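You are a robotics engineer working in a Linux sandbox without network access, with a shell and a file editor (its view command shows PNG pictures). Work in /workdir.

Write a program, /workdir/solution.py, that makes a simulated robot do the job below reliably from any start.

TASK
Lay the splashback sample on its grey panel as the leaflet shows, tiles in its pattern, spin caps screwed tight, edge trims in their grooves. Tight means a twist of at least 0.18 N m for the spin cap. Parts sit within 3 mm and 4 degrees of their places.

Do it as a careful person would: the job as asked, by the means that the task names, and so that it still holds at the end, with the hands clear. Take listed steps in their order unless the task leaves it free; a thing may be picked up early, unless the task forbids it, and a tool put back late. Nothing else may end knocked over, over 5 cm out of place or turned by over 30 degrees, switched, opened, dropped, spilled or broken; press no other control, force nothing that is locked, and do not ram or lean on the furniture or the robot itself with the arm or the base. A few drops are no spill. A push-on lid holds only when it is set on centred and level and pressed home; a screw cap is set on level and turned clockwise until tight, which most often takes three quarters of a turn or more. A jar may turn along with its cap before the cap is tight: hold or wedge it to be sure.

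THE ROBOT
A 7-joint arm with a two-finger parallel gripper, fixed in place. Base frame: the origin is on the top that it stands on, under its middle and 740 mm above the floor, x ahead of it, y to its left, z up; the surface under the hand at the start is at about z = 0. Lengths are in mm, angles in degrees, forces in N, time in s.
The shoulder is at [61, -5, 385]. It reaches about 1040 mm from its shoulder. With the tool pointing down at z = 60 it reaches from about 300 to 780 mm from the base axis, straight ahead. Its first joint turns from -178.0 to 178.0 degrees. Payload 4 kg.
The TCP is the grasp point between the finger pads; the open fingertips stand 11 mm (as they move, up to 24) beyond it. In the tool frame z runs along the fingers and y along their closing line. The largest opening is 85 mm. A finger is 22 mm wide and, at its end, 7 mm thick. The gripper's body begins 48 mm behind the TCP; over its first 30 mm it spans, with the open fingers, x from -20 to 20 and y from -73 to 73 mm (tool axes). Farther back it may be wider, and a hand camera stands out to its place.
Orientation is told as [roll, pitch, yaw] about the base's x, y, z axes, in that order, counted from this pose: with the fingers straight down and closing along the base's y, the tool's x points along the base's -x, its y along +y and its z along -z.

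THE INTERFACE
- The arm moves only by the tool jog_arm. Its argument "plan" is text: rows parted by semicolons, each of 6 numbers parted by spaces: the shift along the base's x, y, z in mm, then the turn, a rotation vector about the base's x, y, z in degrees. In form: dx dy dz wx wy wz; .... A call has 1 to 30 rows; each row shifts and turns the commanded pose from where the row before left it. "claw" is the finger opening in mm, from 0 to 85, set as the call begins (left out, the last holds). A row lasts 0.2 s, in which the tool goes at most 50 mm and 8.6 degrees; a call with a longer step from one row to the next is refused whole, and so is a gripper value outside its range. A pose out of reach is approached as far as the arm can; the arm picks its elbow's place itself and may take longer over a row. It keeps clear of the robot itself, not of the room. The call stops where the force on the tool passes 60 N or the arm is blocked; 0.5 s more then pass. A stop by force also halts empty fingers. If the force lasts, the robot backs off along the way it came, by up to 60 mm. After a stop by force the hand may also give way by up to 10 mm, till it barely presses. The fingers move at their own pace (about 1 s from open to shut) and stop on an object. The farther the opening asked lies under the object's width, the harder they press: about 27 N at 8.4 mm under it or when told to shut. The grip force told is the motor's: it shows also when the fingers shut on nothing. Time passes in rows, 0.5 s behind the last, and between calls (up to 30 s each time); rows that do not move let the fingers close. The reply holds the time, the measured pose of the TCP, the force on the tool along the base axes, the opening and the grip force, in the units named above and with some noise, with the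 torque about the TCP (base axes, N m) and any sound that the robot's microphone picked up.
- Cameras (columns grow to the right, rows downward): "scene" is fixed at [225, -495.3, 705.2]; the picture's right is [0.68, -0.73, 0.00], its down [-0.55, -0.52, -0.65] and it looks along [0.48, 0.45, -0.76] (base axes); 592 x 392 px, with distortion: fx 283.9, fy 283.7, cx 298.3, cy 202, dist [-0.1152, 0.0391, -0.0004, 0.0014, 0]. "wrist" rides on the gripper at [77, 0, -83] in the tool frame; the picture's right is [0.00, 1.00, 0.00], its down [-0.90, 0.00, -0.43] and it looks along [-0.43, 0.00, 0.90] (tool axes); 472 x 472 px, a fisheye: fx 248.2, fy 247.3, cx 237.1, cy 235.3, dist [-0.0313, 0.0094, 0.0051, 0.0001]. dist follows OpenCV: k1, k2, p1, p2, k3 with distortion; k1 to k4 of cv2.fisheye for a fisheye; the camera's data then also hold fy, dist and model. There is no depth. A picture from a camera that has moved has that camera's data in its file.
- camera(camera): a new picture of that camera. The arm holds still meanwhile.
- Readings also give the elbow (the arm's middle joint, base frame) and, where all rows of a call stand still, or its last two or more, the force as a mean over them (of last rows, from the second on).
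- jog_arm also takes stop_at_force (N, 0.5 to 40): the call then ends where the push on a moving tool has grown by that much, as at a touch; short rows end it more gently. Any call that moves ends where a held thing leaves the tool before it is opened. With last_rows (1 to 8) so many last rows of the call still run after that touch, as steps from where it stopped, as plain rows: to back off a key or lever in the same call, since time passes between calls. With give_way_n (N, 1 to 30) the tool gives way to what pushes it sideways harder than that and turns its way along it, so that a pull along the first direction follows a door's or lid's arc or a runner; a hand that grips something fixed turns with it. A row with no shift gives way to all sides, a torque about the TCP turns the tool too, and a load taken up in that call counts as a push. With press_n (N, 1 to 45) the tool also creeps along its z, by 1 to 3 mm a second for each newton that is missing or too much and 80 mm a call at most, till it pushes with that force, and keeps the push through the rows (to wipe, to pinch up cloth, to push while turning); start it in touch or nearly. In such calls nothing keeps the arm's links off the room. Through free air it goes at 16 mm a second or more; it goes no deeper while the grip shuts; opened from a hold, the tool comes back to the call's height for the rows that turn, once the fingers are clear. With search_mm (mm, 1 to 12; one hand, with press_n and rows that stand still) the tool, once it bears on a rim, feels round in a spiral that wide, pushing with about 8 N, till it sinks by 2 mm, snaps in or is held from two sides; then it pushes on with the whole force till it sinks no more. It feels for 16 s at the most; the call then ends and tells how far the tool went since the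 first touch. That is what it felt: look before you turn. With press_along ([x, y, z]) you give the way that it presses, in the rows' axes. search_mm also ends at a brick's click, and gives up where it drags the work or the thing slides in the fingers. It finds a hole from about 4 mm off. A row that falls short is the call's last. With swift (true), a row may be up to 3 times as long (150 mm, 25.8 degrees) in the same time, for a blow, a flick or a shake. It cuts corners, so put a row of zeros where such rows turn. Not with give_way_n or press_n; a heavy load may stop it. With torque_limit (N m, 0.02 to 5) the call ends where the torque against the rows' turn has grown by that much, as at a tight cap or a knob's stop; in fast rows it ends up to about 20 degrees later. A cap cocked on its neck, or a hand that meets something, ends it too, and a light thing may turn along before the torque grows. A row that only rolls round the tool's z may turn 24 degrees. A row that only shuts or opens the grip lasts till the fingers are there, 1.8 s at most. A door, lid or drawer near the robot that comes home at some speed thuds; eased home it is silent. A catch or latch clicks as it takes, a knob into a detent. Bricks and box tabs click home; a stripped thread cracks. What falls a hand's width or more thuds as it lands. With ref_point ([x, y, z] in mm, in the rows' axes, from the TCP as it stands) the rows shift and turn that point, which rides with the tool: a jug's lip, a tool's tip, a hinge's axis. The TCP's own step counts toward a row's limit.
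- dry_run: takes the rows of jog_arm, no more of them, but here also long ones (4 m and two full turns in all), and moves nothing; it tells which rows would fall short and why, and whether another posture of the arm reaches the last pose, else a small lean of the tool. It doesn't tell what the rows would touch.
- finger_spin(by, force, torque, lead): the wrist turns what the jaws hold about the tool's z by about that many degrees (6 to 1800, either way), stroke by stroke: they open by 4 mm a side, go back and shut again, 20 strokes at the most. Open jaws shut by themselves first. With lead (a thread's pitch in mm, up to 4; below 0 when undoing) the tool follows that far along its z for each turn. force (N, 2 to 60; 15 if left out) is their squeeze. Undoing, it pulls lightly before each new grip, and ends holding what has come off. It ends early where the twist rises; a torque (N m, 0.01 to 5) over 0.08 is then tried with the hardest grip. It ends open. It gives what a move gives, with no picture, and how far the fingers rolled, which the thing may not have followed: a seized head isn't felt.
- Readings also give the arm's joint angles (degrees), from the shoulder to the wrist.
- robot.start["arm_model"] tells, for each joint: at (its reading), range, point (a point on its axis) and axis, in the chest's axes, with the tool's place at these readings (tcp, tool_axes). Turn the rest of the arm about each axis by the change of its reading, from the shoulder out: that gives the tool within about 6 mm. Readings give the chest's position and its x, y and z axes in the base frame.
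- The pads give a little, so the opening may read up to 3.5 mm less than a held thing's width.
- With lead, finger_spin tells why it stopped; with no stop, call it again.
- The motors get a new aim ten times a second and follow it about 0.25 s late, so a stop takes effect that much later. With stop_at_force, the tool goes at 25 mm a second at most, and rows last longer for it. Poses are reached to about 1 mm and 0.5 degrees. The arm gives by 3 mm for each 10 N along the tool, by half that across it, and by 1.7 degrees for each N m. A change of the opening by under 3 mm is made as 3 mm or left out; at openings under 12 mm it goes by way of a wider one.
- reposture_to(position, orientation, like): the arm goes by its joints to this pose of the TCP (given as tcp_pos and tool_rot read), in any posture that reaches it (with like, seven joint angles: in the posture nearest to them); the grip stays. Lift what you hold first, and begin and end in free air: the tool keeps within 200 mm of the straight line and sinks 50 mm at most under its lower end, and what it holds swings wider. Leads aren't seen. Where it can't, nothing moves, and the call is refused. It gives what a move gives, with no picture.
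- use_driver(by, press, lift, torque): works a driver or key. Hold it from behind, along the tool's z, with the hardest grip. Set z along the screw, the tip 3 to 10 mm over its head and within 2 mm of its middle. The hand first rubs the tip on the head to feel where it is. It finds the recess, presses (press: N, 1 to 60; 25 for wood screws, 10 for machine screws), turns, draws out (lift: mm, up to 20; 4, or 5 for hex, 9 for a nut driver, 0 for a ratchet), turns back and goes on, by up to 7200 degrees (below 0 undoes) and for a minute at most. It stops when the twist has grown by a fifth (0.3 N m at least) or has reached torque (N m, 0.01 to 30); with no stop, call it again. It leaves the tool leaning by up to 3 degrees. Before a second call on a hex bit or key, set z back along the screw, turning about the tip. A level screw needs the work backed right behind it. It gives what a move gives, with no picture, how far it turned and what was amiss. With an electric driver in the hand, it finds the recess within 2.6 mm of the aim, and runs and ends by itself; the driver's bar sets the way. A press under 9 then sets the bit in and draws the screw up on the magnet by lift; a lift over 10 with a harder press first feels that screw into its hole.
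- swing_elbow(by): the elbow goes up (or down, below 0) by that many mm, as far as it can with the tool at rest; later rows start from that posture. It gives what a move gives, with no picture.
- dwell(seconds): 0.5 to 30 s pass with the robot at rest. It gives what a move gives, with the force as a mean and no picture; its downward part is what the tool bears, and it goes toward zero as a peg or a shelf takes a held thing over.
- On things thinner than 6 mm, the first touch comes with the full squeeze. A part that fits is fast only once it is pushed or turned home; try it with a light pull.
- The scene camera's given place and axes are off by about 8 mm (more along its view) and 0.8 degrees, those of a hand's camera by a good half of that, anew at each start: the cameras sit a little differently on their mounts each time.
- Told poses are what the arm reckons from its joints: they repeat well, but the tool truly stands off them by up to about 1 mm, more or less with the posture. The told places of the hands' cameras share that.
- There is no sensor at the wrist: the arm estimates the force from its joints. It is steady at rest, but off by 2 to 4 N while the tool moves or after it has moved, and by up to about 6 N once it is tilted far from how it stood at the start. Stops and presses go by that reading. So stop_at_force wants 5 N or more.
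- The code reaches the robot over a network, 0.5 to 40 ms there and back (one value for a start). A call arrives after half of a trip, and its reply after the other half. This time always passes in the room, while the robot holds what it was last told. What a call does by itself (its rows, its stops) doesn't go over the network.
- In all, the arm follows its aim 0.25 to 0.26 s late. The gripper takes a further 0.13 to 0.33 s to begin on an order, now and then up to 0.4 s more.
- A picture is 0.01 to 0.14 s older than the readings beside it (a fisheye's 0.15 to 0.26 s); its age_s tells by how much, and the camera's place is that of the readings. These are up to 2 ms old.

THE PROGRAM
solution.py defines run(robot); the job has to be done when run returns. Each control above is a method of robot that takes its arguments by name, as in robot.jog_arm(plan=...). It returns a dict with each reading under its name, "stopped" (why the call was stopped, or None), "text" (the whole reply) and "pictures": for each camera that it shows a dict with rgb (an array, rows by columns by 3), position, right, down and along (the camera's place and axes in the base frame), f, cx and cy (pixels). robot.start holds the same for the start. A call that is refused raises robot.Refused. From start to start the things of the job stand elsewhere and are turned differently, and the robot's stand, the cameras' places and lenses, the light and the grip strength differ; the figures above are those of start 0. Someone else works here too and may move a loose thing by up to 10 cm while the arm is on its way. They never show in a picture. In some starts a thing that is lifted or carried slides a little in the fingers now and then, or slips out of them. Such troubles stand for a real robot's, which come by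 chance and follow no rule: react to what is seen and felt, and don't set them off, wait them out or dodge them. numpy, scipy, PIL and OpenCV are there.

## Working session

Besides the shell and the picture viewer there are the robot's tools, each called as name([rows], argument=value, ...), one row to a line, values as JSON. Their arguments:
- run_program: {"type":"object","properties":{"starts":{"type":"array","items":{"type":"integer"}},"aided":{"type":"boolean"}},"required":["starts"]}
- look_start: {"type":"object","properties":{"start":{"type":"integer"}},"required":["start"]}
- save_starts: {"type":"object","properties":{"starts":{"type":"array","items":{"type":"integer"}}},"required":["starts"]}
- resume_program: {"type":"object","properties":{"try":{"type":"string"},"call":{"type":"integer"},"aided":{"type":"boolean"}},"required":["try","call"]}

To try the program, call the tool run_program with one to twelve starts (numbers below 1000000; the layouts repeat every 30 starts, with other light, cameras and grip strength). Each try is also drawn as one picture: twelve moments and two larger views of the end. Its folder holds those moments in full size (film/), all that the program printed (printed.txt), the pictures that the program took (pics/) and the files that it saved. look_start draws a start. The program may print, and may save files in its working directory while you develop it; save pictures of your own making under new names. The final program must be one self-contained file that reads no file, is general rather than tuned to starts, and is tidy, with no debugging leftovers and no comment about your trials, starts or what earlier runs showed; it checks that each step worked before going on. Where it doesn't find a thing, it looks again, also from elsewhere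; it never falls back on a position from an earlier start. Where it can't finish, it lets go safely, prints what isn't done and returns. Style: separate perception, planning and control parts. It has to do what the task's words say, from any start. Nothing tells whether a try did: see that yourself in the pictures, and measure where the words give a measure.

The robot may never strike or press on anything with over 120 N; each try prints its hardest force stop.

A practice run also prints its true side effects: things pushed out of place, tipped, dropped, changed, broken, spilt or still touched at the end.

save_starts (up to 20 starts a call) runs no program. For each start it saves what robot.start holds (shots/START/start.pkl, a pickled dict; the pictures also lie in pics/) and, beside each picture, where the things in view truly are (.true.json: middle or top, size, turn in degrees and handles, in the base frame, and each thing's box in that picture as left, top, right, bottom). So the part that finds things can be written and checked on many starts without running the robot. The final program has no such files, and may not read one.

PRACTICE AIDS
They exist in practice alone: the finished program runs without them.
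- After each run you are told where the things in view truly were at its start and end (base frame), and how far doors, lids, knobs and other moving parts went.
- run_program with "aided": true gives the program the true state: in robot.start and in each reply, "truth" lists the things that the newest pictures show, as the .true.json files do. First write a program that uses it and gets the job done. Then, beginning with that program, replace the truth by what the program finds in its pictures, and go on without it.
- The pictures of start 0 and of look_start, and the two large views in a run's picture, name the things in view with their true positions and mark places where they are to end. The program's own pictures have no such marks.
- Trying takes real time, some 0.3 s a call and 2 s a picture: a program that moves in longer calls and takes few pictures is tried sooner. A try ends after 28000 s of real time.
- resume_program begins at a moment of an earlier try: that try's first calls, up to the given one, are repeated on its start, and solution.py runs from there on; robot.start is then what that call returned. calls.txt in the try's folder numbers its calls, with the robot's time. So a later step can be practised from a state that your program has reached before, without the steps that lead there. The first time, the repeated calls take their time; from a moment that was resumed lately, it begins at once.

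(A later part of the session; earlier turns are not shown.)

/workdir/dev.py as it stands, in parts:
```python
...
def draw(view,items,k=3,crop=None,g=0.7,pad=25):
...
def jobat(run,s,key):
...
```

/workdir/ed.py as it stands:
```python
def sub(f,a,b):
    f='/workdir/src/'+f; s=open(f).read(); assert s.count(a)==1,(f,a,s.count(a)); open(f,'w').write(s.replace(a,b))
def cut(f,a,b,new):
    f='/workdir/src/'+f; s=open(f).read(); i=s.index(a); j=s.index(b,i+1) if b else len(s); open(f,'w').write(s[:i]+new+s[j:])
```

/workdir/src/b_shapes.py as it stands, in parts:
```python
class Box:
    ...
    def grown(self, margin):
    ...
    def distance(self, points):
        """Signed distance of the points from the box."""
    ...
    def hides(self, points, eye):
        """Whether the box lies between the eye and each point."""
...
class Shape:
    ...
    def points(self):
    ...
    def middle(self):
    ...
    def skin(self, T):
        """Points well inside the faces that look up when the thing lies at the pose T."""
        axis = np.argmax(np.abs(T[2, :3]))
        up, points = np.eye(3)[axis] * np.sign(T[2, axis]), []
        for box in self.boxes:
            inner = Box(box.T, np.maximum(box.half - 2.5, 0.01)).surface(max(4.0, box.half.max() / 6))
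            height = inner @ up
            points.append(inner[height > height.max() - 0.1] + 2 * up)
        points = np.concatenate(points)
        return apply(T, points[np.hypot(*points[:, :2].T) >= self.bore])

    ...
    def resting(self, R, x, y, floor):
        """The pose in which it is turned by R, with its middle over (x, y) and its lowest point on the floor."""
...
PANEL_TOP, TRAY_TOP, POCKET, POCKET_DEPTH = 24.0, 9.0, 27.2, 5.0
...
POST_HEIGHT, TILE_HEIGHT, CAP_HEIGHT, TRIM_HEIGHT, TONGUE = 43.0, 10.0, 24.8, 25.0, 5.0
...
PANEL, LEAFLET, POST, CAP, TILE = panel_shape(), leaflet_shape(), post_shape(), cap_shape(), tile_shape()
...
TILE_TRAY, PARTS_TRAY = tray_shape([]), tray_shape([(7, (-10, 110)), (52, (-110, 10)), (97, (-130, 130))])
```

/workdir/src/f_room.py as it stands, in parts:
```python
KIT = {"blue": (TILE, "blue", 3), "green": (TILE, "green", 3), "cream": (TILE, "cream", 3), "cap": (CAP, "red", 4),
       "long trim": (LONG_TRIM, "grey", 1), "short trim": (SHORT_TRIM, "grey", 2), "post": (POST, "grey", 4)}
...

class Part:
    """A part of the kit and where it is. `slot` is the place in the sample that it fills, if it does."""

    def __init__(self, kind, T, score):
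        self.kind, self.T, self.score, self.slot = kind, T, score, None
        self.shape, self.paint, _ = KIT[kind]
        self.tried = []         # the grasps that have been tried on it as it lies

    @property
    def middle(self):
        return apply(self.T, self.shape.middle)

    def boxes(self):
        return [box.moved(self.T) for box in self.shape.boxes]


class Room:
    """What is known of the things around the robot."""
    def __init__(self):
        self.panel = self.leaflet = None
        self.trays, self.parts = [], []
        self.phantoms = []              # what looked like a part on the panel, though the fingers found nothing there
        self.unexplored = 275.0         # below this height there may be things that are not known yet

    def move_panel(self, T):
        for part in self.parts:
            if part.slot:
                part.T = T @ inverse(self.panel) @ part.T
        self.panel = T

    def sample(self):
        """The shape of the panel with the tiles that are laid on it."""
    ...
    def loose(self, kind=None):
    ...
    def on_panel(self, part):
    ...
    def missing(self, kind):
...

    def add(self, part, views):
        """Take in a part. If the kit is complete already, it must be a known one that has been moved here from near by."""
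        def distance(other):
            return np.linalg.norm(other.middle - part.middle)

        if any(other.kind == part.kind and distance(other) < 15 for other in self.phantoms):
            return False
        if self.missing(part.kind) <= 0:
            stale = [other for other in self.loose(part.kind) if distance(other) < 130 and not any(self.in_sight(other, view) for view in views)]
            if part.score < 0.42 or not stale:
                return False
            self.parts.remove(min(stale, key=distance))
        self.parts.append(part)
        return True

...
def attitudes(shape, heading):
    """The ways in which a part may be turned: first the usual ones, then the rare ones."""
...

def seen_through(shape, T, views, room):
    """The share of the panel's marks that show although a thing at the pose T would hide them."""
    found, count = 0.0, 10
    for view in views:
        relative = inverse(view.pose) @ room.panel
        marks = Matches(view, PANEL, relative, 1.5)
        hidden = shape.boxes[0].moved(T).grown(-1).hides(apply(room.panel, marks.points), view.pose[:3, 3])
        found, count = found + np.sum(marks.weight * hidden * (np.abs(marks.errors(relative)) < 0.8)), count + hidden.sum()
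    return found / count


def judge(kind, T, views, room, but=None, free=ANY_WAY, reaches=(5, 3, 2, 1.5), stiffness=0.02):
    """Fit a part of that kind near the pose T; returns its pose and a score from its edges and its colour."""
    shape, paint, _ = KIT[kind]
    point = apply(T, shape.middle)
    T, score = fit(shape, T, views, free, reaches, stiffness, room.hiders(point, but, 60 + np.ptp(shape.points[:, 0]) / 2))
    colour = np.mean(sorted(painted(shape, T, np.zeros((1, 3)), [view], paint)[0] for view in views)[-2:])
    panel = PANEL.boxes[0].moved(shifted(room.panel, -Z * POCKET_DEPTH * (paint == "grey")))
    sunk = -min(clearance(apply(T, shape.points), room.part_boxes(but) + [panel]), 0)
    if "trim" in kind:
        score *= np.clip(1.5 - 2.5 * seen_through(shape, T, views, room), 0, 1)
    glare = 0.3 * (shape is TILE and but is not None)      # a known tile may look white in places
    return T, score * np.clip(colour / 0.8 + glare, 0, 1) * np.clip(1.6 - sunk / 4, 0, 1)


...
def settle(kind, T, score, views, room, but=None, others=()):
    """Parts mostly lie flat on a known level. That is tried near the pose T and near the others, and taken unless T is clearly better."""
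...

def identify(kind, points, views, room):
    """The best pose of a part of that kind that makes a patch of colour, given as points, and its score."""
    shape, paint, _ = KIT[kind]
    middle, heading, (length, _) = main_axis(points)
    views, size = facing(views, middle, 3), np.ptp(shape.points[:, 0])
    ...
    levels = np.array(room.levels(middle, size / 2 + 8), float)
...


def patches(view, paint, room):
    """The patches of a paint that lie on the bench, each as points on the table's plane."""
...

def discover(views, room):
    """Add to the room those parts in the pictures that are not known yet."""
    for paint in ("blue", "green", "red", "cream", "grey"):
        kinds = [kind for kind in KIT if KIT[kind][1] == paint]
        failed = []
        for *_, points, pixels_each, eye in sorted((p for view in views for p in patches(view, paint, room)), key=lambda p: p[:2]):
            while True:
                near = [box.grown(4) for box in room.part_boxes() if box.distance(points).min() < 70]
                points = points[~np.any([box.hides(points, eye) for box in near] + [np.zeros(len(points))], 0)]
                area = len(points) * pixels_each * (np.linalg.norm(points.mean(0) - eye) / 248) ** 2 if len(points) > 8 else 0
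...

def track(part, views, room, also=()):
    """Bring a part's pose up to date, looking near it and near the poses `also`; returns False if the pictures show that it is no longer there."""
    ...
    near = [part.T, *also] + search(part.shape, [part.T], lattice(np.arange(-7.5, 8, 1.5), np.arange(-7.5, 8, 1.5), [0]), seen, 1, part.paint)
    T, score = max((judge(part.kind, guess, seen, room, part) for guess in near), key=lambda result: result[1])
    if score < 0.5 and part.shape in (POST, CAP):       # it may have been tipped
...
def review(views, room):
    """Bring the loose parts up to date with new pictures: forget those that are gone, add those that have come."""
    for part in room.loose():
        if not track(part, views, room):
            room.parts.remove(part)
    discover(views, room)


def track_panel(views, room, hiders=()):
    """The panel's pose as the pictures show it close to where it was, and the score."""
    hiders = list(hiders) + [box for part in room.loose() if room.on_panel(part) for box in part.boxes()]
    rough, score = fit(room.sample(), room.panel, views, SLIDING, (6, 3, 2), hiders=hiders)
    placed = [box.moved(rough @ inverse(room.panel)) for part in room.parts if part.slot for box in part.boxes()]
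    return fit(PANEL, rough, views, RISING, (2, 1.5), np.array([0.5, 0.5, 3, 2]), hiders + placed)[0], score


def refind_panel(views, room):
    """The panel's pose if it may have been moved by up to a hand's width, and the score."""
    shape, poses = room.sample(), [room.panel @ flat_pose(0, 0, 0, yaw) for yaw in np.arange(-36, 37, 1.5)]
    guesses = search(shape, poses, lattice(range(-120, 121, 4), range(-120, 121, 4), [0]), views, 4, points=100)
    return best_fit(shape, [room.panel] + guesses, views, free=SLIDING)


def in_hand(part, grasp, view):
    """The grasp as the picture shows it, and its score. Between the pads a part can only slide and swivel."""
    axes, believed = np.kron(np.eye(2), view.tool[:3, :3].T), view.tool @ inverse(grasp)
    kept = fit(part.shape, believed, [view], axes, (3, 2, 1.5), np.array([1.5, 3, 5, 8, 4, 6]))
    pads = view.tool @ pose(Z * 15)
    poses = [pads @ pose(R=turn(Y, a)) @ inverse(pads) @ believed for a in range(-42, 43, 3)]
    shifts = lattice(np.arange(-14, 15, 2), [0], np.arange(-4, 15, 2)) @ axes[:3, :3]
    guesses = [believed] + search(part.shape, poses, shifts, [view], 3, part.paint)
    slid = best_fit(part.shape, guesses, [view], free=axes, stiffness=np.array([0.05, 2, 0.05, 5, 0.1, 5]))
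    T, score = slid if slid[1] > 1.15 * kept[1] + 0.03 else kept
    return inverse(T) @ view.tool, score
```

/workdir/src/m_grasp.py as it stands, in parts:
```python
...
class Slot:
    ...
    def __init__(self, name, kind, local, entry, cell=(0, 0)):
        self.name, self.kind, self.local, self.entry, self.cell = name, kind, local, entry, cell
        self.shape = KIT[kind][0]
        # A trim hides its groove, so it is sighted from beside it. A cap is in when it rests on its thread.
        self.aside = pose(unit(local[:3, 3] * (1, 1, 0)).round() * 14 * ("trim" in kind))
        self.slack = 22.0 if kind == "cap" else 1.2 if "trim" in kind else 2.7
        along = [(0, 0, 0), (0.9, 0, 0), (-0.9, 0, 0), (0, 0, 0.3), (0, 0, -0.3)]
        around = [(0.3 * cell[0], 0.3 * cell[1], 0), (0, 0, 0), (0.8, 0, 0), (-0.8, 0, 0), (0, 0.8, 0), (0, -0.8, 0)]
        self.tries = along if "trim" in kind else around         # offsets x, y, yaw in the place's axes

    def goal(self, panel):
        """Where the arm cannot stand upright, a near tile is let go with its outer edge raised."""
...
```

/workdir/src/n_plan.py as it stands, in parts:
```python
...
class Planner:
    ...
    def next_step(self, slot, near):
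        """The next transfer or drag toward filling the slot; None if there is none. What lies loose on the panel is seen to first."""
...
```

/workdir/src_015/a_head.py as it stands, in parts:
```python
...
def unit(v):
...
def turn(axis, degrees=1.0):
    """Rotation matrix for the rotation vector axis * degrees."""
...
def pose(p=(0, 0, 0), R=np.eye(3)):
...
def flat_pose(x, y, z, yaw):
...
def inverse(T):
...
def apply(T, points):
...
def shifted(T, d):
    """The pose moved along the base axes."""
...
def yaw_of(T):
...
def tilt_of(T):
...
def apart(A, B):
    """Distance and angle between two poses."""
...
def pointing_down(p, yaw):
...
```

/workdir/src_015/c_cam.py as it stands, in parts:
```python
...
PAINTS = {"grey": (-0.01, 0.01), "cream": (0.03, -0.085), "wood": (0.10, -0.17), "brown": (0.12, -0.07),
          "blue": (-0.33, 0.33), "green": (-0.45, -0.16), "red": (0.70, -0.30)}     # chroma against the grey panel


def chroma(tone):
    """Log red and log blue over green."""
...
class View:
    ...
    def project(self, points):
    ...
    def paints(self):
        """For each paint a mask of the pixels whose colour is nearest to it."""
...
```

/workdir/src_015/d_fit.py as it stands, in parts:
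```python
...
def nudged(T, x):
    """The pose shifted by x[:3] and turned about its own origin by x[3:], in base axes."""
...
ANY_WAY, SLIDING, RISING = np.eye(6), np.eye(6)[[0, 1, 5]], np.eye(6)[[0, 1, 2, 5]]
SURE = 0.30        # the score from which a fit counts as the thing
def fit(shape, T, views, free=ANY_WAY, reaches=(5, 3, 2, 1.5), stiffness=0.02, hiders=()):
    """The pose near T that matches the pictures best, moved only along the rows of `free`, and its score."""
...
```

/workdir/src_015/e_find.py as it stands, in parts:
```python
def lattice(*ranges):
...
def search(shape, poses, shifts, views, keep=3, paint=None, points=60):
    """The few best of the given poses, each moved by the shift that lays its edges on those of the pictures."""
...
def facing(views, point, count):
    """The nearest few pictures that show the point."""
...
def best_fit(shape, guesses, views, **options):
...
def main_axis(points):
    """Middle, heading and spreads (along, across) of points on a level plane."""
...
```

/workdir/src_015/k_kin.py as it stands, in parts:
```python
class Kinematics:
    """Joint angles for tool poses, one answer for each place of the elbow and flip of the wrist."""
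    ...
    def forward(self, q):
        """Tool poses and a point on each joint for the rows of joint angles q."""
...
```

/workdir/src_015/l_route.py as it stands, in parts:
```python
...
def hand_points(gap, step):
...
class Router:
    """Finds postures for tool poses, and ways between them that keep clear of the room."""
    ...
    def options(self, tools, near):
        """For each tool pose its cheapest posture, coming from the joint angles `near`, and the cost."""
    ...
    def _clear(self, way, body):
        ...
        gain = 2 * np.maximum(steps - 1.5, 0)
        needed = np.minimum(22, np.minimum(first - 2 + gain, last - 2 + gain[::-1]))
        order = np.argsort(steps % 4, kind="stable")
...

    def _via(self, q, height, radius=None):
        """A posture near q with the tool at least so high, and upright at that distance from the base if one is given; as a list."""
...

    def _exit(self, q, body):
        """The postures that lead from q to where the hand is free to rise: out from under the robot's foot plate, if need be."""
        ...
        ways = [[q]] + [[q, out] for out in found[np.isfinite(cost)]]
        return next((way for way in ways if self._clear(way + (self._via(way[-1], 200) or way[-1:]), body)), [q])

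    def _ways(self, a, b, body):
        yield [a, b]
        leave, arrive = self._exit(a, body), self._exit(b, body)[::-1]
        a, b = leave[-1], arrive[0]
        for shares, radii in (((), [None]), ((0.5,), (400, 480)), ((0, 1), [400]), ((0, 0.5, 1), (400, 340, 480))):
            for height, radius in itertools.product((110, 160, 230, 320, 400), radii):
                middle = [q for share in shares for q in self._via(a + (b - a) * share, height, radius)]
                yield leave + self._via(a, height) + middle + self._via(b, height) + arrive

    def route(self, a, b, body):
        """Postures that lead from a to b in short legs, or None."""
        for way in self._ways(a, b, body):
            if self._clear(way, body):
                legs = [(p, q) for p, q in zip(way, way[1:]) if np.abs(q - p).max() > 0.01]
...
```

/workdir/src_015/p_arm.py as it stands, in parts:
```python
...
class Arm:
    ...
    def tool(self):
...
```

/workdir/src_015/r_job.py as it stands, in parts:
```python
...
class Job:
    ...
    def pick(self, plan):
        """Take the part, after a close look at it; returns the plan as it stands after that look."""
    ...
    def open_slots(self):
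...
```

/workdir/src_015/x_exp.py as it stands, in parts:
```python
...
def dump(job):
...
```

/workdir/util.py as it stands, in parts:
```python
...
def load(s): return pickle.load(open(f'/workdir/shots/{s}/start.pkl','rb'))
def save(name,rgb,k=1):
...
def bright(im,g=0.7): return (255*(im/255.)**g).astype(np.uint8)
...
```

```bash
cd /workdir && cat > /tmp/e.py <<'EOF'
from ed import *
cut('f_room.py','def track_panel(',None,'''def track_panel(views, room, hiders=()):
    """The panel's pose as the pictures show it, and the score. If it is not clearly where it was, it is sought a hand's width around."""
    hiders, shape = list(hiders) + [box for part in room.loose() if room.on_panel(part) for box in part.boxes()], room.sample()
    rough, score = fit(shape, room.panel, views, SLIDING, (6, 3, 2), hiders=hiders)
    if score < 0.48:
        poses = [room.panel @ flat_pose(0, 0, 0, yaw) for yaw in np.arange(-36, 37, 1.5)]
        guesses = search(shape, poses, lattice(range(-120, 121, 4), range(-120, 121, 4), [0]), views, 4, points=100)
        moved = best_fit(shape, guesses, views, free=SLIDING, reaches=(6, 3, 2), hiders=hiders)
        rough, score = moved if moved[1] > max(1.25 * score, 1.2 * SURE) else (rough, score)
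    placed = [box.moved(rough @ inverse(room.panel)) for part in room.parts if part.slot for box in part.boxes()]
    return fit(PANEL, rough, views, RISING, (2, 1.5), np.array([0.5, 0.5, 3, 2]), hiders + placed)[0], score


def lengthwise(shape, T, view):
    """A trim's pose T, slid along its length if the picture clearly shows its end elsewhere."""
    way = np.r_[T[:3, 0], 0, 0, 0]
    fits = [fit(shape.ends, nudged(T, way * shift), [view], way[None], (1.5,), 5) for shift in range(-25, 26)]
    here, best = (max(some, key=lambda result: result[1]) for some in (fits[24:27], fits))
    return best[0] if best[1] > max(SURE, 1.35 * here[1] + 0.03) else T


def in_hand(part, grasp, view):
    """The grasp as the picture shows it, and its score. Between the pads a part can only slide and swivel.

    One picture hardly tells how deep and how level a grey part sits; of these only a clear swivel is believed.
    """
    axes, believed, grey = np.kron(np.eye(2), view.tool[:3, :3].T), view.tool @ inverse(grasp), part.paint == "grey"
    believed = lengthwise(part.shape, believed, view) if part.shape.ends else believed
    kept = fit(part.shape, believed, [view], axes, (3, 2, 1.5), np.array([1.5, 3, 5 + 55 * grey, 8, 4 + 56 * grey, 6]))
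    pads = view.tool @ pose(Z * 15)
    poses = [pads @ pose(R=turn(Y, a)) @ inverse(pads) @ believed for a in range(-42, 43, 3)]
    shifts = lattice(np.arange(-14, 15, 2), [0], np.arange(-4, 15, 2)) @ axes[:3, :3]
    guesses = [believed] + search(part.shape, poses, shifts, [view], 3, part.paint)
    slid = best_fit(part.shape, guesses, [view], free=axes, stiffness=np.array([0.05, 2, 0.05, 5, 0.1, 5]))
    clear = apart(slid[0], believed)[1] > 10 and slid[1] > max(1.3 * kept[1], 0.4) if grey else slid[1] > 1.15 * kept[1] + 0.03
    T, score = slid if clear else kept
    return inverse(T) @ view.tool, score


def on_tongue(part, grasp, view, panel):
    """The grasp of a trim that stands with its tongue on the panel, whose pose is taken from the same picture."""
    held = view.tool @ inverse(grasp)
    level = part.shape.resting(turn(Z, yaw_of(held)), *apply(held, part.shape.middle)[:2], panel[2, 3])
    T, _ = fit(part.shape, lengthwise(part.shape, level, view), [view], SLIDING, (3, 2, 1.5), np.array([0.5, 0.5, 3]))
    return inverse(shifted(T, Z * (PANEL_TOP - panel[2, 3]))) @ view.tool
''')
sub('f_room.py','''    T, score = max((judge(part.kind, guess, seen, room, part) for guess in near)''','''    if part.shape.ends and abs(part.T[2, 2]) < 0.5:     # a lying trim may have its tongue on the other side
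        near += [T @ pose(Z * TRIM_HEIGHT, turn(X, 180)) for T in (near[0], near[-1])]
    T, score = max((judge(part.kind, guess, seen, room, part) for guess in near)''')
sub('f_room.py','''    def move_panel(self, T):
        for part''','''    def move_panel(self, T):
        T = shifted(T, Z * (PANEL_TOP - T[2, 3]))
        for part''')
sub('m_grasp.py','.round() * 14 *','.round() * 9 *')
EOF
python /tmp/e.py; cat > a2.py <<'EOF'
from tp import *
import pickle
def collect():
  out=[]
  for s in (2,4,5,12,23,29):
    job=jobat('015',s,'middle centre tile'); room,pl=job.room,job.planner; q=job.arm.joints
    for slot in job.open_slots()[:9]:
        if slot.shape is not TILE: break
        r=pl.next_step(slot,q)
        if not r or isinstance(r,Drag): break
        room.parts.remove(r.part)
        out.append((s,slot.name,[(p.kind,p.T.copy()) for p in room.parts],room.panel,room.leaflet,[T for _,T in room.trays],r.pick.posture,r.place.posture,r.grasp.H))
        room.parts.append(r.part); q=r.place.posture; r.part.T=r.target; r.part.slot=r.goal.slot
  pickle.dump(out,open('routes.pkl','wb'))
import os
if not os.path.exists('routes.pkl'): collect()
res=[]
for s,name,parts,panel,leaflet,trays,a,b,H in pickle.load(open('routes.pkl','rb')):
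    room=Room(); room.panel,room.leaflet,room.unexplored=panel,leaflet,0; room.trays=list(zip((TILE_TRAY,PARTS_TRAY),trays)); room.parts=[Part(k,T,1) for k,T in parts]
    ro=Router(Kinematics(load(s)),room); held=apply(inverse(H),TILE.points[::3]); body=np.r_[hand_points(50,11.0),held]
    t=time.time(); r=ro.route(a,b,body); t=time.time()-t
    q=np.concatenate([np.linspace(p,n,12) for p,n in zip([a]+r,r)]); T=ro.kinematics.forward(q)[0]; z=np.array([apply(x,held)[:,2].min() for x in T]); dq=np.abs(np.diff([a]+r,axis=0)).max(1).sum()
    res.append((z.max(),z.mean(),dq,t)); print(s,name,len(r),'z0 %.0f z1 %.0f max %.0f mean %.0f'%(z[0],z[-1],z.max(),z.mean()),'dq %.0f'%dq,(b-a).round(),'%.1fs'%t)
print(np.mean(res,0))
EOF
python a2.py
```

```text
2 middle centre tile 1 z0 59 z1 87 max 87 mean 70 dq 29 [-25. -15.  20.  29. -28. -19. -28.] 0.0s
2 middle left tile 1 z0 59 z1 87 max 87 mean 73 dq 55 [-35.  -9.  -0.  18.   0.  -9. -55.] 0.0s
2 middle right tile 3 z0 59 z1 87 max 207 mean 161 dq 109 [-70. -16.   0.  37.   0. -20. -21.] 0.1s
2 far centre tile 1 z0 59 z1 93 max 93 mean 74 dq 47 [-47. -12.  20.  17. -29. -10.  -5.] 0.0s
2 far left tile 1 z0 59 z1 93 max 93 mean 76 dq 65 [-25.  -5.  -0.   0.   0.   5. -65.] 0.0s
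2 far right tile 3 z0 59 z1 93 max 205 mean 161 dq 95 [-58. -10.   0.  18.   0.  -7. -32.] 0.1s
2 near centre tile 3 z0 59 z1 93 max 93 mean 81 dq 88 [-82.   3. -21.   8.   4.  14. -30.] 0.1s
2 near left tile 1 z0 59 z1 93 max 93 mean 77 dq 70 [-70.  -7.  -7.  23.   9.  -3.  66.] 0.0s
2 near right tile 5 z0 59 z1 93 max 204 mean 150 dq 156 [-76.  -4.  -3. -11. -16.   3.   2.] 0.1s
4 middle centre tile 2 z0 59 z1 87 max 87 mean 79 dq 59 [-40.  -6.   0.   6.   0.  -0. -54.] 0.0s
4 middle left tile 1 z0 59 z1 87 max 87 mean 73 dq 62 [-32.  -8.   0.  15.   0.  -7. -62.] 0.0s
4 middle right tile 3 z0 59 z1 87 max 134 mean 113 dq 78 [-62. -12.  20.  19. -29. -12.   6.] 0.0s
4 far centre tile 3 z0 59 z1 93 max 134 mean 111 dq 107 [-39. -13.  40.  -1. -63. -11. -70.] 0.1s
4 far left tile 1 z0 59 z1 93 max 93 mean 74 dq 53 [ -4. -13.  20.  18. -28. -10. -53.] 0.0s
4 far right tile 3 z0 59 z1 93 max 205 mean 161 dq 93 [-56. -11.   0.  18.   0.  -8. -38.] 0.1s
5 middle centre tile 3 z0 59 z1 87 max 134 mean 114 dq 86 [-22. -15.  -0.  35.  -0. -20. -68.] 0.0s
5 middle left tile 1 z0 59 z1 87 max 87 mean 73 dq 65 [-25. -13.  -0.  26.   0. -14. -65.] 0.0s
5 middle right tile 4 z0 59 z1 87 max 134 mean 118 dq 91 [-54. -29.  -0.  73.   0. -44.  43.] 0.0s
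5 far centre tile 1 z0 50 z1 93 max 93 mean 72 dq 59 [-59. -19.  -0.  38.   0. -19.  29.] 0.0s
5 far left tile 1 z0 59 z1 93 max 93 mean 76 dq 65 [-25.  -5.  -0.   2.  -0.   3. -65.] 0.0s
5 far right tile 2 z0 59 z1 93 max 93 mean 79 dq 51 [-46. -22.   0.  48.   0. -27. -44.] 0.0s
5 near centre tile 4 z0 59 z1 93 max 134 mean 118 dq 98 [-14. -34.   0.  81.   0. -48. -76.] 0.0s
5 near left tile 2 z0 59 z1 93 max 93 mean 71 dq 94 [ -5. -41.   0.  94.   0. -53. -85.] 0.0s
5 near right tile 4 z0 59 z1 93 max 211 mean 172 dq 175 [-74.  -6. -62.  67.  81.  -3.  37.] 0.1s
12 middle centre tile 3 z0 59 z1 87 max 134 mean 111 dq 152 [ -52.   -1.  -43.   52.   60.    4. -140.] 0.1s
12 middle left tile 1 z0 59 z1 87 max 87 mean 69 dq 84 [-10. -23.  -0.  57.   0. -34. -84.] 0.0s
12 middle right tile 4 z0 59 z1 87 max 134 mean 110 dq 137 [-106.   -3.  -61.   63.   84.   -0.   63.] 0.1s
12 far centre tile 1 z0 50 z1 93 max 93 mean 68 dq 67 [-59. -29.  -0.  67.  -1. -44.  23.] 0.0s
12 far left tile 1 z0 59 z1 93 max 93 mean 76 dq 66 [-29.  -6.   0.   3.  -0.   3. -66.] 0.0s
12 far right tile 3 z0 59 z1 93 max 93 mean 82 dq 74 [-70. -12.   0.  26.   0. -13. -24.] 0.0s
12 near centre tile 3 z0 59 z1 93 max 132 mean 108 dq 73 [-16. -12.   5.  32. -10.   3. -58.] 0.0s
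12 near left tile 4 z0 59 z1 93 max 134 mean 109 dq 120 [-50. -16. -62.  90.  80. -18.  -8.] 0.1s
12 near right tile 3 z0 59 z1 95 max 134 mean 111 dq 74 [-28. -21.  38.  32. -49. -18.   1.] 0.1s
23 middle centre tile 3 z0 59 z1 87 max 134 mean 114 dq 85 [-30. -13.  -0.  30.  -0. -17. -65.] 0.1s
23 middle left tile 1 z0 59 z1 87 max 87 mean 72 dq 78 [-25. -16.  -0.  35.  -0. -19. -78.] 0.0s
23 middle right tile 3 z0 59 z1 87 max 132 mean 109 dq 77 [-33. -21.  24.  62. -26. -23. -37.] 0.1s
23 far centre tile 2 z0 59 z1 93 max 93 mean 71 dq 78 [-33. -33.   0.  78.   0. -45. -62.] 0.0s
23 far left tile 1 z0 59 z1 93 max 93 mean 76 dq 82 [-13. -13.   0.  25.   0. -12. -82.] 0.0s
23 far right tile 1 z0 59 z1 93 max 93 mean 72 dq 60 [-45. -25.  -0.  60.   0. -35. -50.] 0.0s
23 near centre tile 4 z0 59 z1 93 max 221 mean 175 dq 185 [-43. -22. -62. 104.  79. -26.  -4.] 0.1s
23 near left tile 2 z0 59 z1 93 max 93 mean 64 dq 126 [  7. -43.   0.  98.  18. -43. 126.] 0.0s
23 near right tile 3 z0 59 z1 93 max 132 mean 109 dq 75 [  8. -17.  25.  52. -37. -11. -49.] 0.1s
29 middle centre tile 2 z0 59 z1 87 max 87 mean 77 dq 32 [-30. -10.  20.  12. -30.  -8. -17.] 0.0s
29 middle left tile 1 z0 59 z1 87 max 87 mean 73 dq 44 [-44.  -6.   0.   5.  -0.   1. -43.] 0.0s
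29 middle right tile 4 z0 59 z1 87 max 134 mean 118 dq 95 [-76.   1.   0. -15.  12.  16. -23.] 0.1s
29 far centre tile 3 z0 51 z1 93 max 296 mean 218 dq 117 [-55. -19.   0.  40.   5. -28. -19.] 0.1s
29 far left tile 1 z0 54 z1 93 max 93 mean 67 dq 69 [  4.  -7.  22.  -6.  -9.   5. -69.] 0.0s
29 far right tile 3 z0 59 z1 93 max 204 mean 161 dq 94 [-58.  -1.  -0.  -7.  -0.   9. -29.] 0.1s
29 near centre tile 5 z0 59 z1 93 max 203 mean 149 dq 124 [-74.  -2.  -0. -16.   4.  16. -19.] 0.1s
29 near left tile 1 z0 51 z1 59 max 59 mean 48 dq 43 [-40.  -2.  18. -36. -43.  -8. -10.] 0.0s
29 near right tile 3 z0 59 z1 93 max 207 mean 161 dq 116 [-50.  -2.  20. -37. -54.  14.  36.] 0.1s
[126.63 102.05  85.82   0.04]
```

```bash
cd /workdir && cat > /tmp/e.py <<'EOF'
from ed import *
sub('l_route.py','np.minimum(22, np.minimum','np.minimum(18, np.minimum')
cut('l_route.py','    def _via(','    def _exit(','''    def _via(self, q, body, level, radius=None):
        """A posture near q with the body above the level, and the tool upright at that distance from the base if one is given; as a list."""
        T = self.kinematics.forward(q[None])[0][0]
        if radius:
            T = pointing_down(unit(T[:3, 3] * (1, 1, 0)) * radius + Z * T[2, 3], np.degrees(np.arctan2(-T[0, 1], T[1, 1])))
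        rise = max(0, level - apply(T, body)[:, 2].min())
        if not radius and rise < 3:
            return [q]
        found, cost = self.options(shifted(T, Z * rise), q)
        return [found[0]] if np.isfinite(cost[0]) else []

''')
sub('l_route.py','(self._via(way[-1], 200) or way[-1:])','(self._via(way[-1], body, 180) or way[-1:])')
cut('l_route.py','    def _ways(','    def route(','''    def _ways(self, a, b, body):
        """Ways from a to b, the low ones first: what slips from the fingers there does not fall far."""
        yield [a, b]
        leave, arrive = self._exit(a, body), self._exit(b, body)[::-1]
        a, b = leave[-1], arrive[0]
        for level in (55, 84, 105, 135, 200, 290, 370):
            up, down = self._via(a, body, level), self._via(b, body, level)
            for shares, radii in (((), [None]), ((0.33, 0.67), [None]), ((0.5,), (480, 400, 340)), ((0.25,), (480, 400)),
                                  ((0.2, 0.7), (400, 340)), ((0, 1), [400]), ((0, 0.5, 1), (400, 340, 480))):
                for radius in radii:
                    yield leave + up + [q for share in shares for q in self._via(a + (b - a) * share, body, level, radius)] + down + arrive

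''')
EOF
python /tmp/e.py; python a2.py | awk '{ if ($11>100 || NF<6) print }'
```

```text
2 near right tile 5 z0 59 z1 93 max 200 mean 147 dq 155 [-76.  -4.  -3. -11. -16.   3.   2.] 0.4s
5 near right tile 5 z0 59 z1 93 max 105 mean 96 dq 117 [-74.  -6. -62.  67.  81.  -3.  37.] 0.2s
29 near right tile 3 z0 59 z1 93 max 204 mean 159 dq 115 [-50.  -2.  20. -37. -54.  14.  36.] 0.3s
[94.77 76.8  82.01  0.09]
```

```bash
cd /workdir && sed -n 18,72p src/c_cam.py; cat > a1.py <<'EOF'
from dev import *
ims=[]
for s,idx in ((4,(120,121)),(5,(138,139))):
    job=jobat('015',s,None)
    for i in idx:
        v=job.view(i); ims.append(bright(v.rgb.astype(np.uint8),0.8))
        print(s,i,[(t['name'],t['centre'],t['yaw'],t['tilt']) for t in job.log[i]['truth'] if 'tile' in t['name'] and t['tilt']>12])
        for t in job.log[i]['truth']:
            if 'tile' in t['name'] and t['tilt']>90:
                px=v.project(np.array(t['centre'])+lattice((-6,0,6),(-6,0,6),[0])); tone=sample(v.tone,px).mean(0); print('   ',px[4],tone[1]-np.median(v.tone[v.clear>0,1]),chroma(tone)-v.optics.grey)
save('v/a.png',np.vstack([np.hstack(ims[:2]),np.hstack(ims[2:])]))
EOF
python a1.py
```

```text
    def __init__(self):
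        self.mount, self.grey = np.eye(4), np.zeros(2)


class View:
    """A picture of the hand's fisheye camera."""

    def __init__(self, picture, tool, gap, optics):
        u, _, v = np.linalg.svd(np.array([picture["right"], picture["down"], picture["along"]], float).T)
        self.told, self.tool, self.gap, self.optics = pose(picture["position"], u @ v), tool, gap, optics
        self.focal = np.array([picture["f"], picture["fy"]])
        self.centre = np.array([picture["cx"], picture["cy"]])
        self.lens = np.r_[np.array(picture["dist"], float)[::-1], 1.0]
        self.rgb = np.asarray(picture["rgb"], np.float32)
        self.light = cv2.GaussianBlur(self.rgb ** GAMMA, (0, 0), 0.6) + 22 ** GAMMA
        self.tone = np.log(cv2.GaussianBlur(self.rgb, (0, 0), 0.6) + 12)
        self.clear = self._clear_pixels()
        self.grain = self._grain()

    @property
    def pose(self):
        return self.told @ self.optics.mount

    def pixels(self, local):
        """Pixels of points given in the camera's frame."""
        r = np.hypot(local[..., 0], local[..., 1]) + 1e-9
        angle = np.minimum(np.arctan2(r, local[..., 2]), 1.5)
        return local[..., :2] * (angle * np.polyval(self.lens, angle ** 2) / r)[..., None] * self.focal + self.centre

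    def project(self, points):
        return self.pixels(apply(inverse(self.pose), points))

    def rays(self, pixels):
        m = (np.asarray(pixels, float) - self.centre) / self.focal
        angle = bent = np.linalg.norm(m, axis=-1) + 1e-9
        for _ in range(6):
            angle = bent / np.polyval(self.lens, angle ** 2)
        return np.concatenate([m * (np.sin(angle) / bent)[..., None], np.cos(angle)[..., None]], -1) @ self.pose[:3, :3].T

    def shows(self, points):
        """For each point, whether it is in the picture and not behind the hand."""
        return sample(self.clear, self.project(points)) > 0.99

    def paints(self):
        """For each paint a mask of the pixels whose colour is nearest to it."""
        tone = cv2.GaussianBlur(self.tone, (0, 0), 0.9)
        nearest = np.linalg.norm((chroma(tone) - self.optics.grey)[:, :, None] - list(PAINTS.values()), axis=3).argmin(2)
        masks = {paint: np.float32(nearest == k) * self.clear for k, paint in enumerate(PAINTS)}
        usual = np.median(tone[self.clear > 0, 1])
        masks["grey"] *= tone[..., 1] > usual - 0.6
        masks["cream"] *= tone[..., 1] > usual - 0.25
        return masks

4 120 [('green splashback tile', [225.0, 255.0, 38.0], -167.0, 171), ('cream splashback tile', [349.0, 364.0, 22.0], -46.0, 129)]
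    [383.11 273.31] 0.28136683 [ 0.08 -0.1 ]
    [268.25 338.27] -0.20083046 [ 0.1  -0.12]
4 121 [('green splashback tile', [225.0, 255.0, 38.0], -167.0, 171), ('cream splashback tile', [349.0, 364.0, 22.0], -46.0, 129)]
    [358.96 229.49] 0.34735775 [ 0.08 -0.1 ]
    [232.54 309.2 ] -0.17247391 [ 0.1  -0.13]
5 138 [('cream splashback tile', [363.0, 225.0, 53.0], -95.0, 38)]
5 139 [('cream splashback tile', [363.0, 225.0, 53.0], -95.0, 38)]
```

View /workdir/v/a.png

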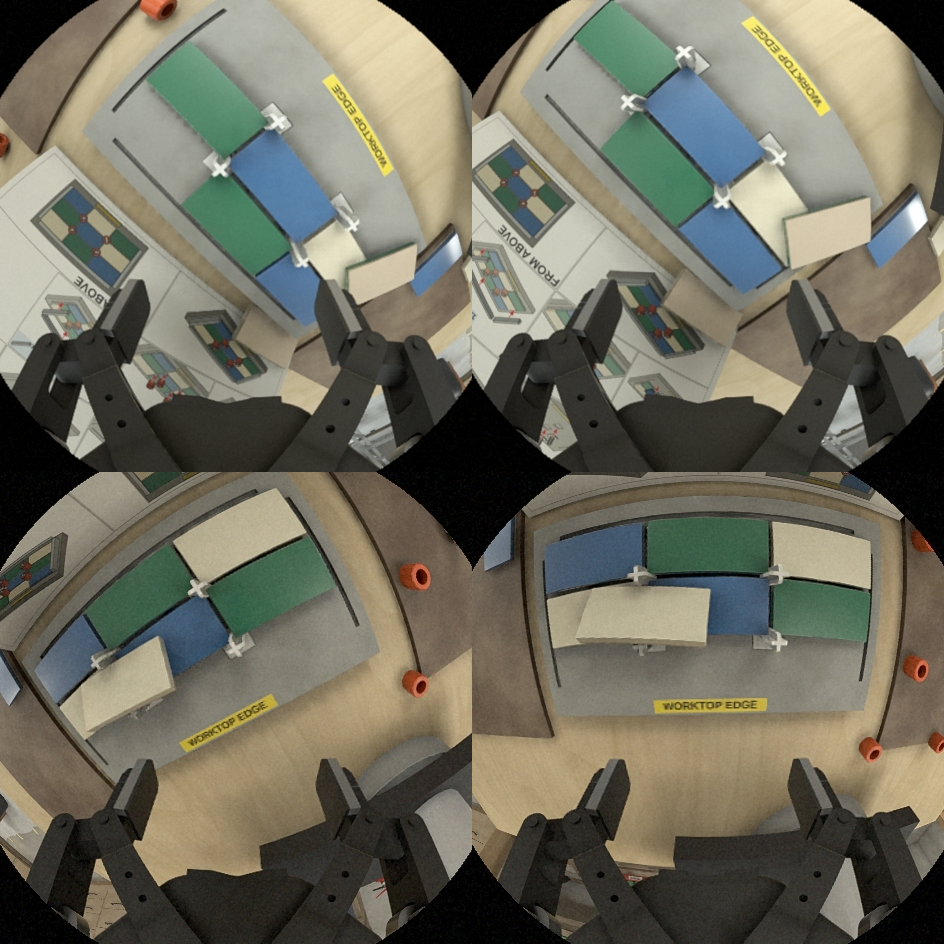

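```bash
cd /workdir && cat > /tmp/e.py <<'EOF'
from ed import *
sub('c_cam.py','''"red": (0.70, -0.30)}     # chroma against the grey panel
''','''"red": (0.70, -0.30)}     # chroma against the grey panel
BARE = (0.09, -0.11)                                                                # that of a tile's back
''')
sub('c_cam.py','''        nearest = np.linalg.norm((chroma(tone) - self.optics.grey)[:, :, None] - list(PAINTS.values()), axis=3).argmin(2)
''','''        colour = chroma(tone) - self.optics.grey
        nearest = np.linalg.norm(colour[:, :, None] - list(PAINTS.values()), axis=3).argmin(2)
''')
sub('c_cam.py','''        return masks
''','''        masks["bare"] = (np.linalg.norm(cv2.GaussianBlur(colour, (0, 0), 1.5) - BARE, axis=2) < 0.033) * (tone[..., 1] > usual - 0.4) * self.clear
        return masks
''')
sub('b_shapes.py','''        axis = np.argmax(np.abs(T[2, :3]))
        up, points''','''        axis = np.argmax(np.abs(T[2, :3]) * (1, 1, 2.5 if self.name == "tile" else 1))
        up, points''')
sub('f_room.py','''class Part:''','''def paint_of(kind, T):
    """The paint that a part at the pose T shows from above."""
    return "bare" if KIT[kind][0] is TILE and T[2, 2] < -0.35 else KIT[kind][1]


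class Part:''')
sub('f_room.py','''        self.shape, self.paint, _ = KIT[kind]
        self.tried = []         # the grasps that have been tried on it as it lies
''','''        self.shape = KIT[kind][0]
        self.tried = []         # the grasps that have been tried on it as it lies

    @property
    def paint(self):
        return paint_of(self.kind, self.T)
''')
sub('f_room.py','''def seen_through(''','''def fallen(heading, face_down):
    """All the ways in which a tile may come to lie after a fall, as one list."""
    tips = [(0, 0)] + list(itertools.product(range(0, 360, 45), (10, 22, 35, 48, 62, 78)))
    return [[turn(Z, heading + yaw) @ turn(turn(Z, axis) @ X, tip) @ turn(X, 180 * face_down) for yaw in range(0, 180, 9) for axis, tip in tips]]


def seen_through(''')
sub('f_room.py','''    shape, paint, _ = KIT[kind]
    point = apply(T, shape.middle)''','''    shape, paint = KIT[kind][0], paint_of(kind, T)
    point = apply(T, shape.middle)''')
sub('f_room.py','''    shape, paint, _ = KIT[kind]
    fits = []''','''    shape, fits = KIT[kind][0], []''')
cut('f_room.py','def identify(','def patches(','''def identify(kind, paint, points, views, room, any_way):
    """The best pose of a part of that kind that makes a patch of the paint, given as points, and its score."""
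    shape = KIT[kind][0]
    middle, heading, (length, _) = main_axis(points)
    views, size = facing(views, middle, 3), np.ptp(shape.points[:, 0])
    along, across = (max(12, abs(size - length) / 2 + 8) if size > 50 else 12), (21 if shape is TILE else 12)
    levels = np.array(room.levels(middle + Z * 20 * any_way, size / 2 + 8), float)
    shifts = lattice(np.arange(-along, along + 1, 3), np.arange(-across, across + 1, 3 if shape is TILE else 2), levels) @ turn(Z, heading).T
    best = (None, 0.0)
    for turns in fallen(heading, paint == "bare") if any_way else attitudes(shape, heading):
        if views and best[1] < 0.5:
            guesses = search(shape, [shape.resting(R, *middle[:2], 0) for R in turns], shifts, views[:2], 16 if any_way else 5, paint)
            best = max([best] + [judge(kind, T, views, room) for T in guesses], key=lambda result: result[1])
    return settle(kind, *best, views, room) if best[1] else best


''')
cut('f_room.py','def discover(','def track(','''def discover(views, room, paint, kinds, any_way=False):
    """Add to the room those parts of the kinds that show the paint in the pictures and are not known yet.

    With `any_way` a tile is sought that has fallen, and may lie on top of others.
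    """
    failed = []
    for *_, points, pixels_each, eye in sorted((p for view in views for p in patches(view, paint, room)), key=lambda p: p[:2]):
        while not any_way or (room.missing(kinds[0]) > 0 and len(failed) < 4):
            known = [box for part in room.parts if not any_way or part.paint == paint for box in part.boxes()]
            near = [box.grown(4) for box in known if box.distance(points).min() < 70]
            points = points[~np.any([box.hides(points, eye) for box in near] + [np.zeros(len(points))], 0)]
            area = len(points) * pixels_each * (np.linalg.norm(points.mean(0) - eye) / 248) ** 2 if len(points) > 8 else 0
            if area < (1200 if KIT[kinds[0]][0] is TILE else 220):
                break
            floor = room.levels(points.mean(0), 1)[-1]
            raised = eye + (points - eye) * (1 - (floor + 16) / eye[2])
            middle, _, (length, _) = main_axis(raised)
            if sum(np.linalg.norm(middle - other) < 15 for other in failed) > 1:
                break
            fits = [(kind, *identify(kind, paint, raised, views, room, any_way)) for kind in kinds
                    if paint != "grey" or (length > 70) != (kind == "post") or 55 < length < 110]
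            kind, T, score = max(fits, key=lambda result: result[2], default=(None, None, 0))
            if score < SURE * (1.2 if any_way else 1) or not room.add(Part(kind, T, score), views):
                failed.append(middle)
                break


''')
sub('f_room.py','''    discover(views, room)
''','''    for paint in ("blue", "green", "red", "cream", "grey"):
        discover(views, room, paint, [kind for kind in KIT if KIT[kind][1] == paint])
    for kind in [kind for kind in room.dropped if KIT[kind][0] is TILE]:
        discover(views, room, kind, [kind], True)
        discover(views, room, "bare", [kind], True)
    room.dropped = [kind for kind in room.dropped if room.missing(kind) > 0]
''')
sub('f_room.py','''        if not track(part, views, room):
            room.parts.remove(part)
    for paint''','''        if not track(part, views, room):
            room.forget(part)
    for paint''')
sub('f_room.py','''        self.unexplored = 275.0 ''','''        self.dropped = []               # the kinds of the parts that have been lost from sight, the latest first
        self.unexplored = 275.0 ''')
sub('f_room.py','''    def add(self, part, views):''','''    def forget(self, part):
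        self.parts = [other for other in self.parts if other is not part]
        self.dropped = [part.kind] + [kind for kind in self.dropped if kind != part.kind]

    def add(self, part, views):''')
EOF
python /tmp/e.py; cat > a1.py <<'EOF'
from dev import *
ims=[]
for s,idx,kinds in ((4,(120,121),['green','cream']),(5,(138,139),['cream'])):
    R=pickle.load(open(f'runs/015_start{s}/log.pkl','rb')); call=R['log'][idx[0]]['call']; key=max(k for k in R['snaps'] if isinstance(k,int) and k<call); del R
    job=jobat('015',s,key); room=job.room; V=[job.view(i) for i in idx]
    print({k:room.missing(k) for k in KIT}); room.dropped=kinds; old=list(room.parts)
    t=time.time(); review(V,room); print(time.time()-t)
    new=[p for p in room.parts if p not in old]; print([(p.kind,p.middle,yaw_of(p.T),tilt_of(p.T),p.score) for p in new],[(p.kind,p.middle) for p in old if p not in room.parts])
    for v in V: ims.append(np.hstack([draw(v,[(p.shape,p.T) for p in new],1),np.uint8(np.dstack([v.paints['bare']*255,v.paints['cream']*255,v.paints['grey']*120]))]))
save('v/a.png',np.vstack([np.hstack(ims[:2]),np.hstack(ims[2:])]))
EOF
python a1.py
```

```text
{'blue': 0, 'green': 1, 'cream': 1, 'cap': 0, 'long trim': 0, 'short trim': 0, 'post': 0}
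22.604414463043213
[('green', array([223.58, 256.64,  35.93]), np.float64(-166.87367435474945), np.float64(171.68905870367328), np.float64(0.7341881990432739)), ('cream', array([264.56, 438.97,  28.09]), np.float64(133.32717683935954), np.float64(129.5678078621286), np.float64(0.3691818416118622))] []
{'blue': 0, 'green': 0, 'cream': 1, 'cap': 0, 'long trim': 0, 'short trim': 0, 'post': 0}
19.549741506576538
[('cream', array([362.07, 224.97,  53.05]), np.float64(-95.6395305906657), np.float64(38.138451740433354), np.float64(0.6312938928604126))] []
```

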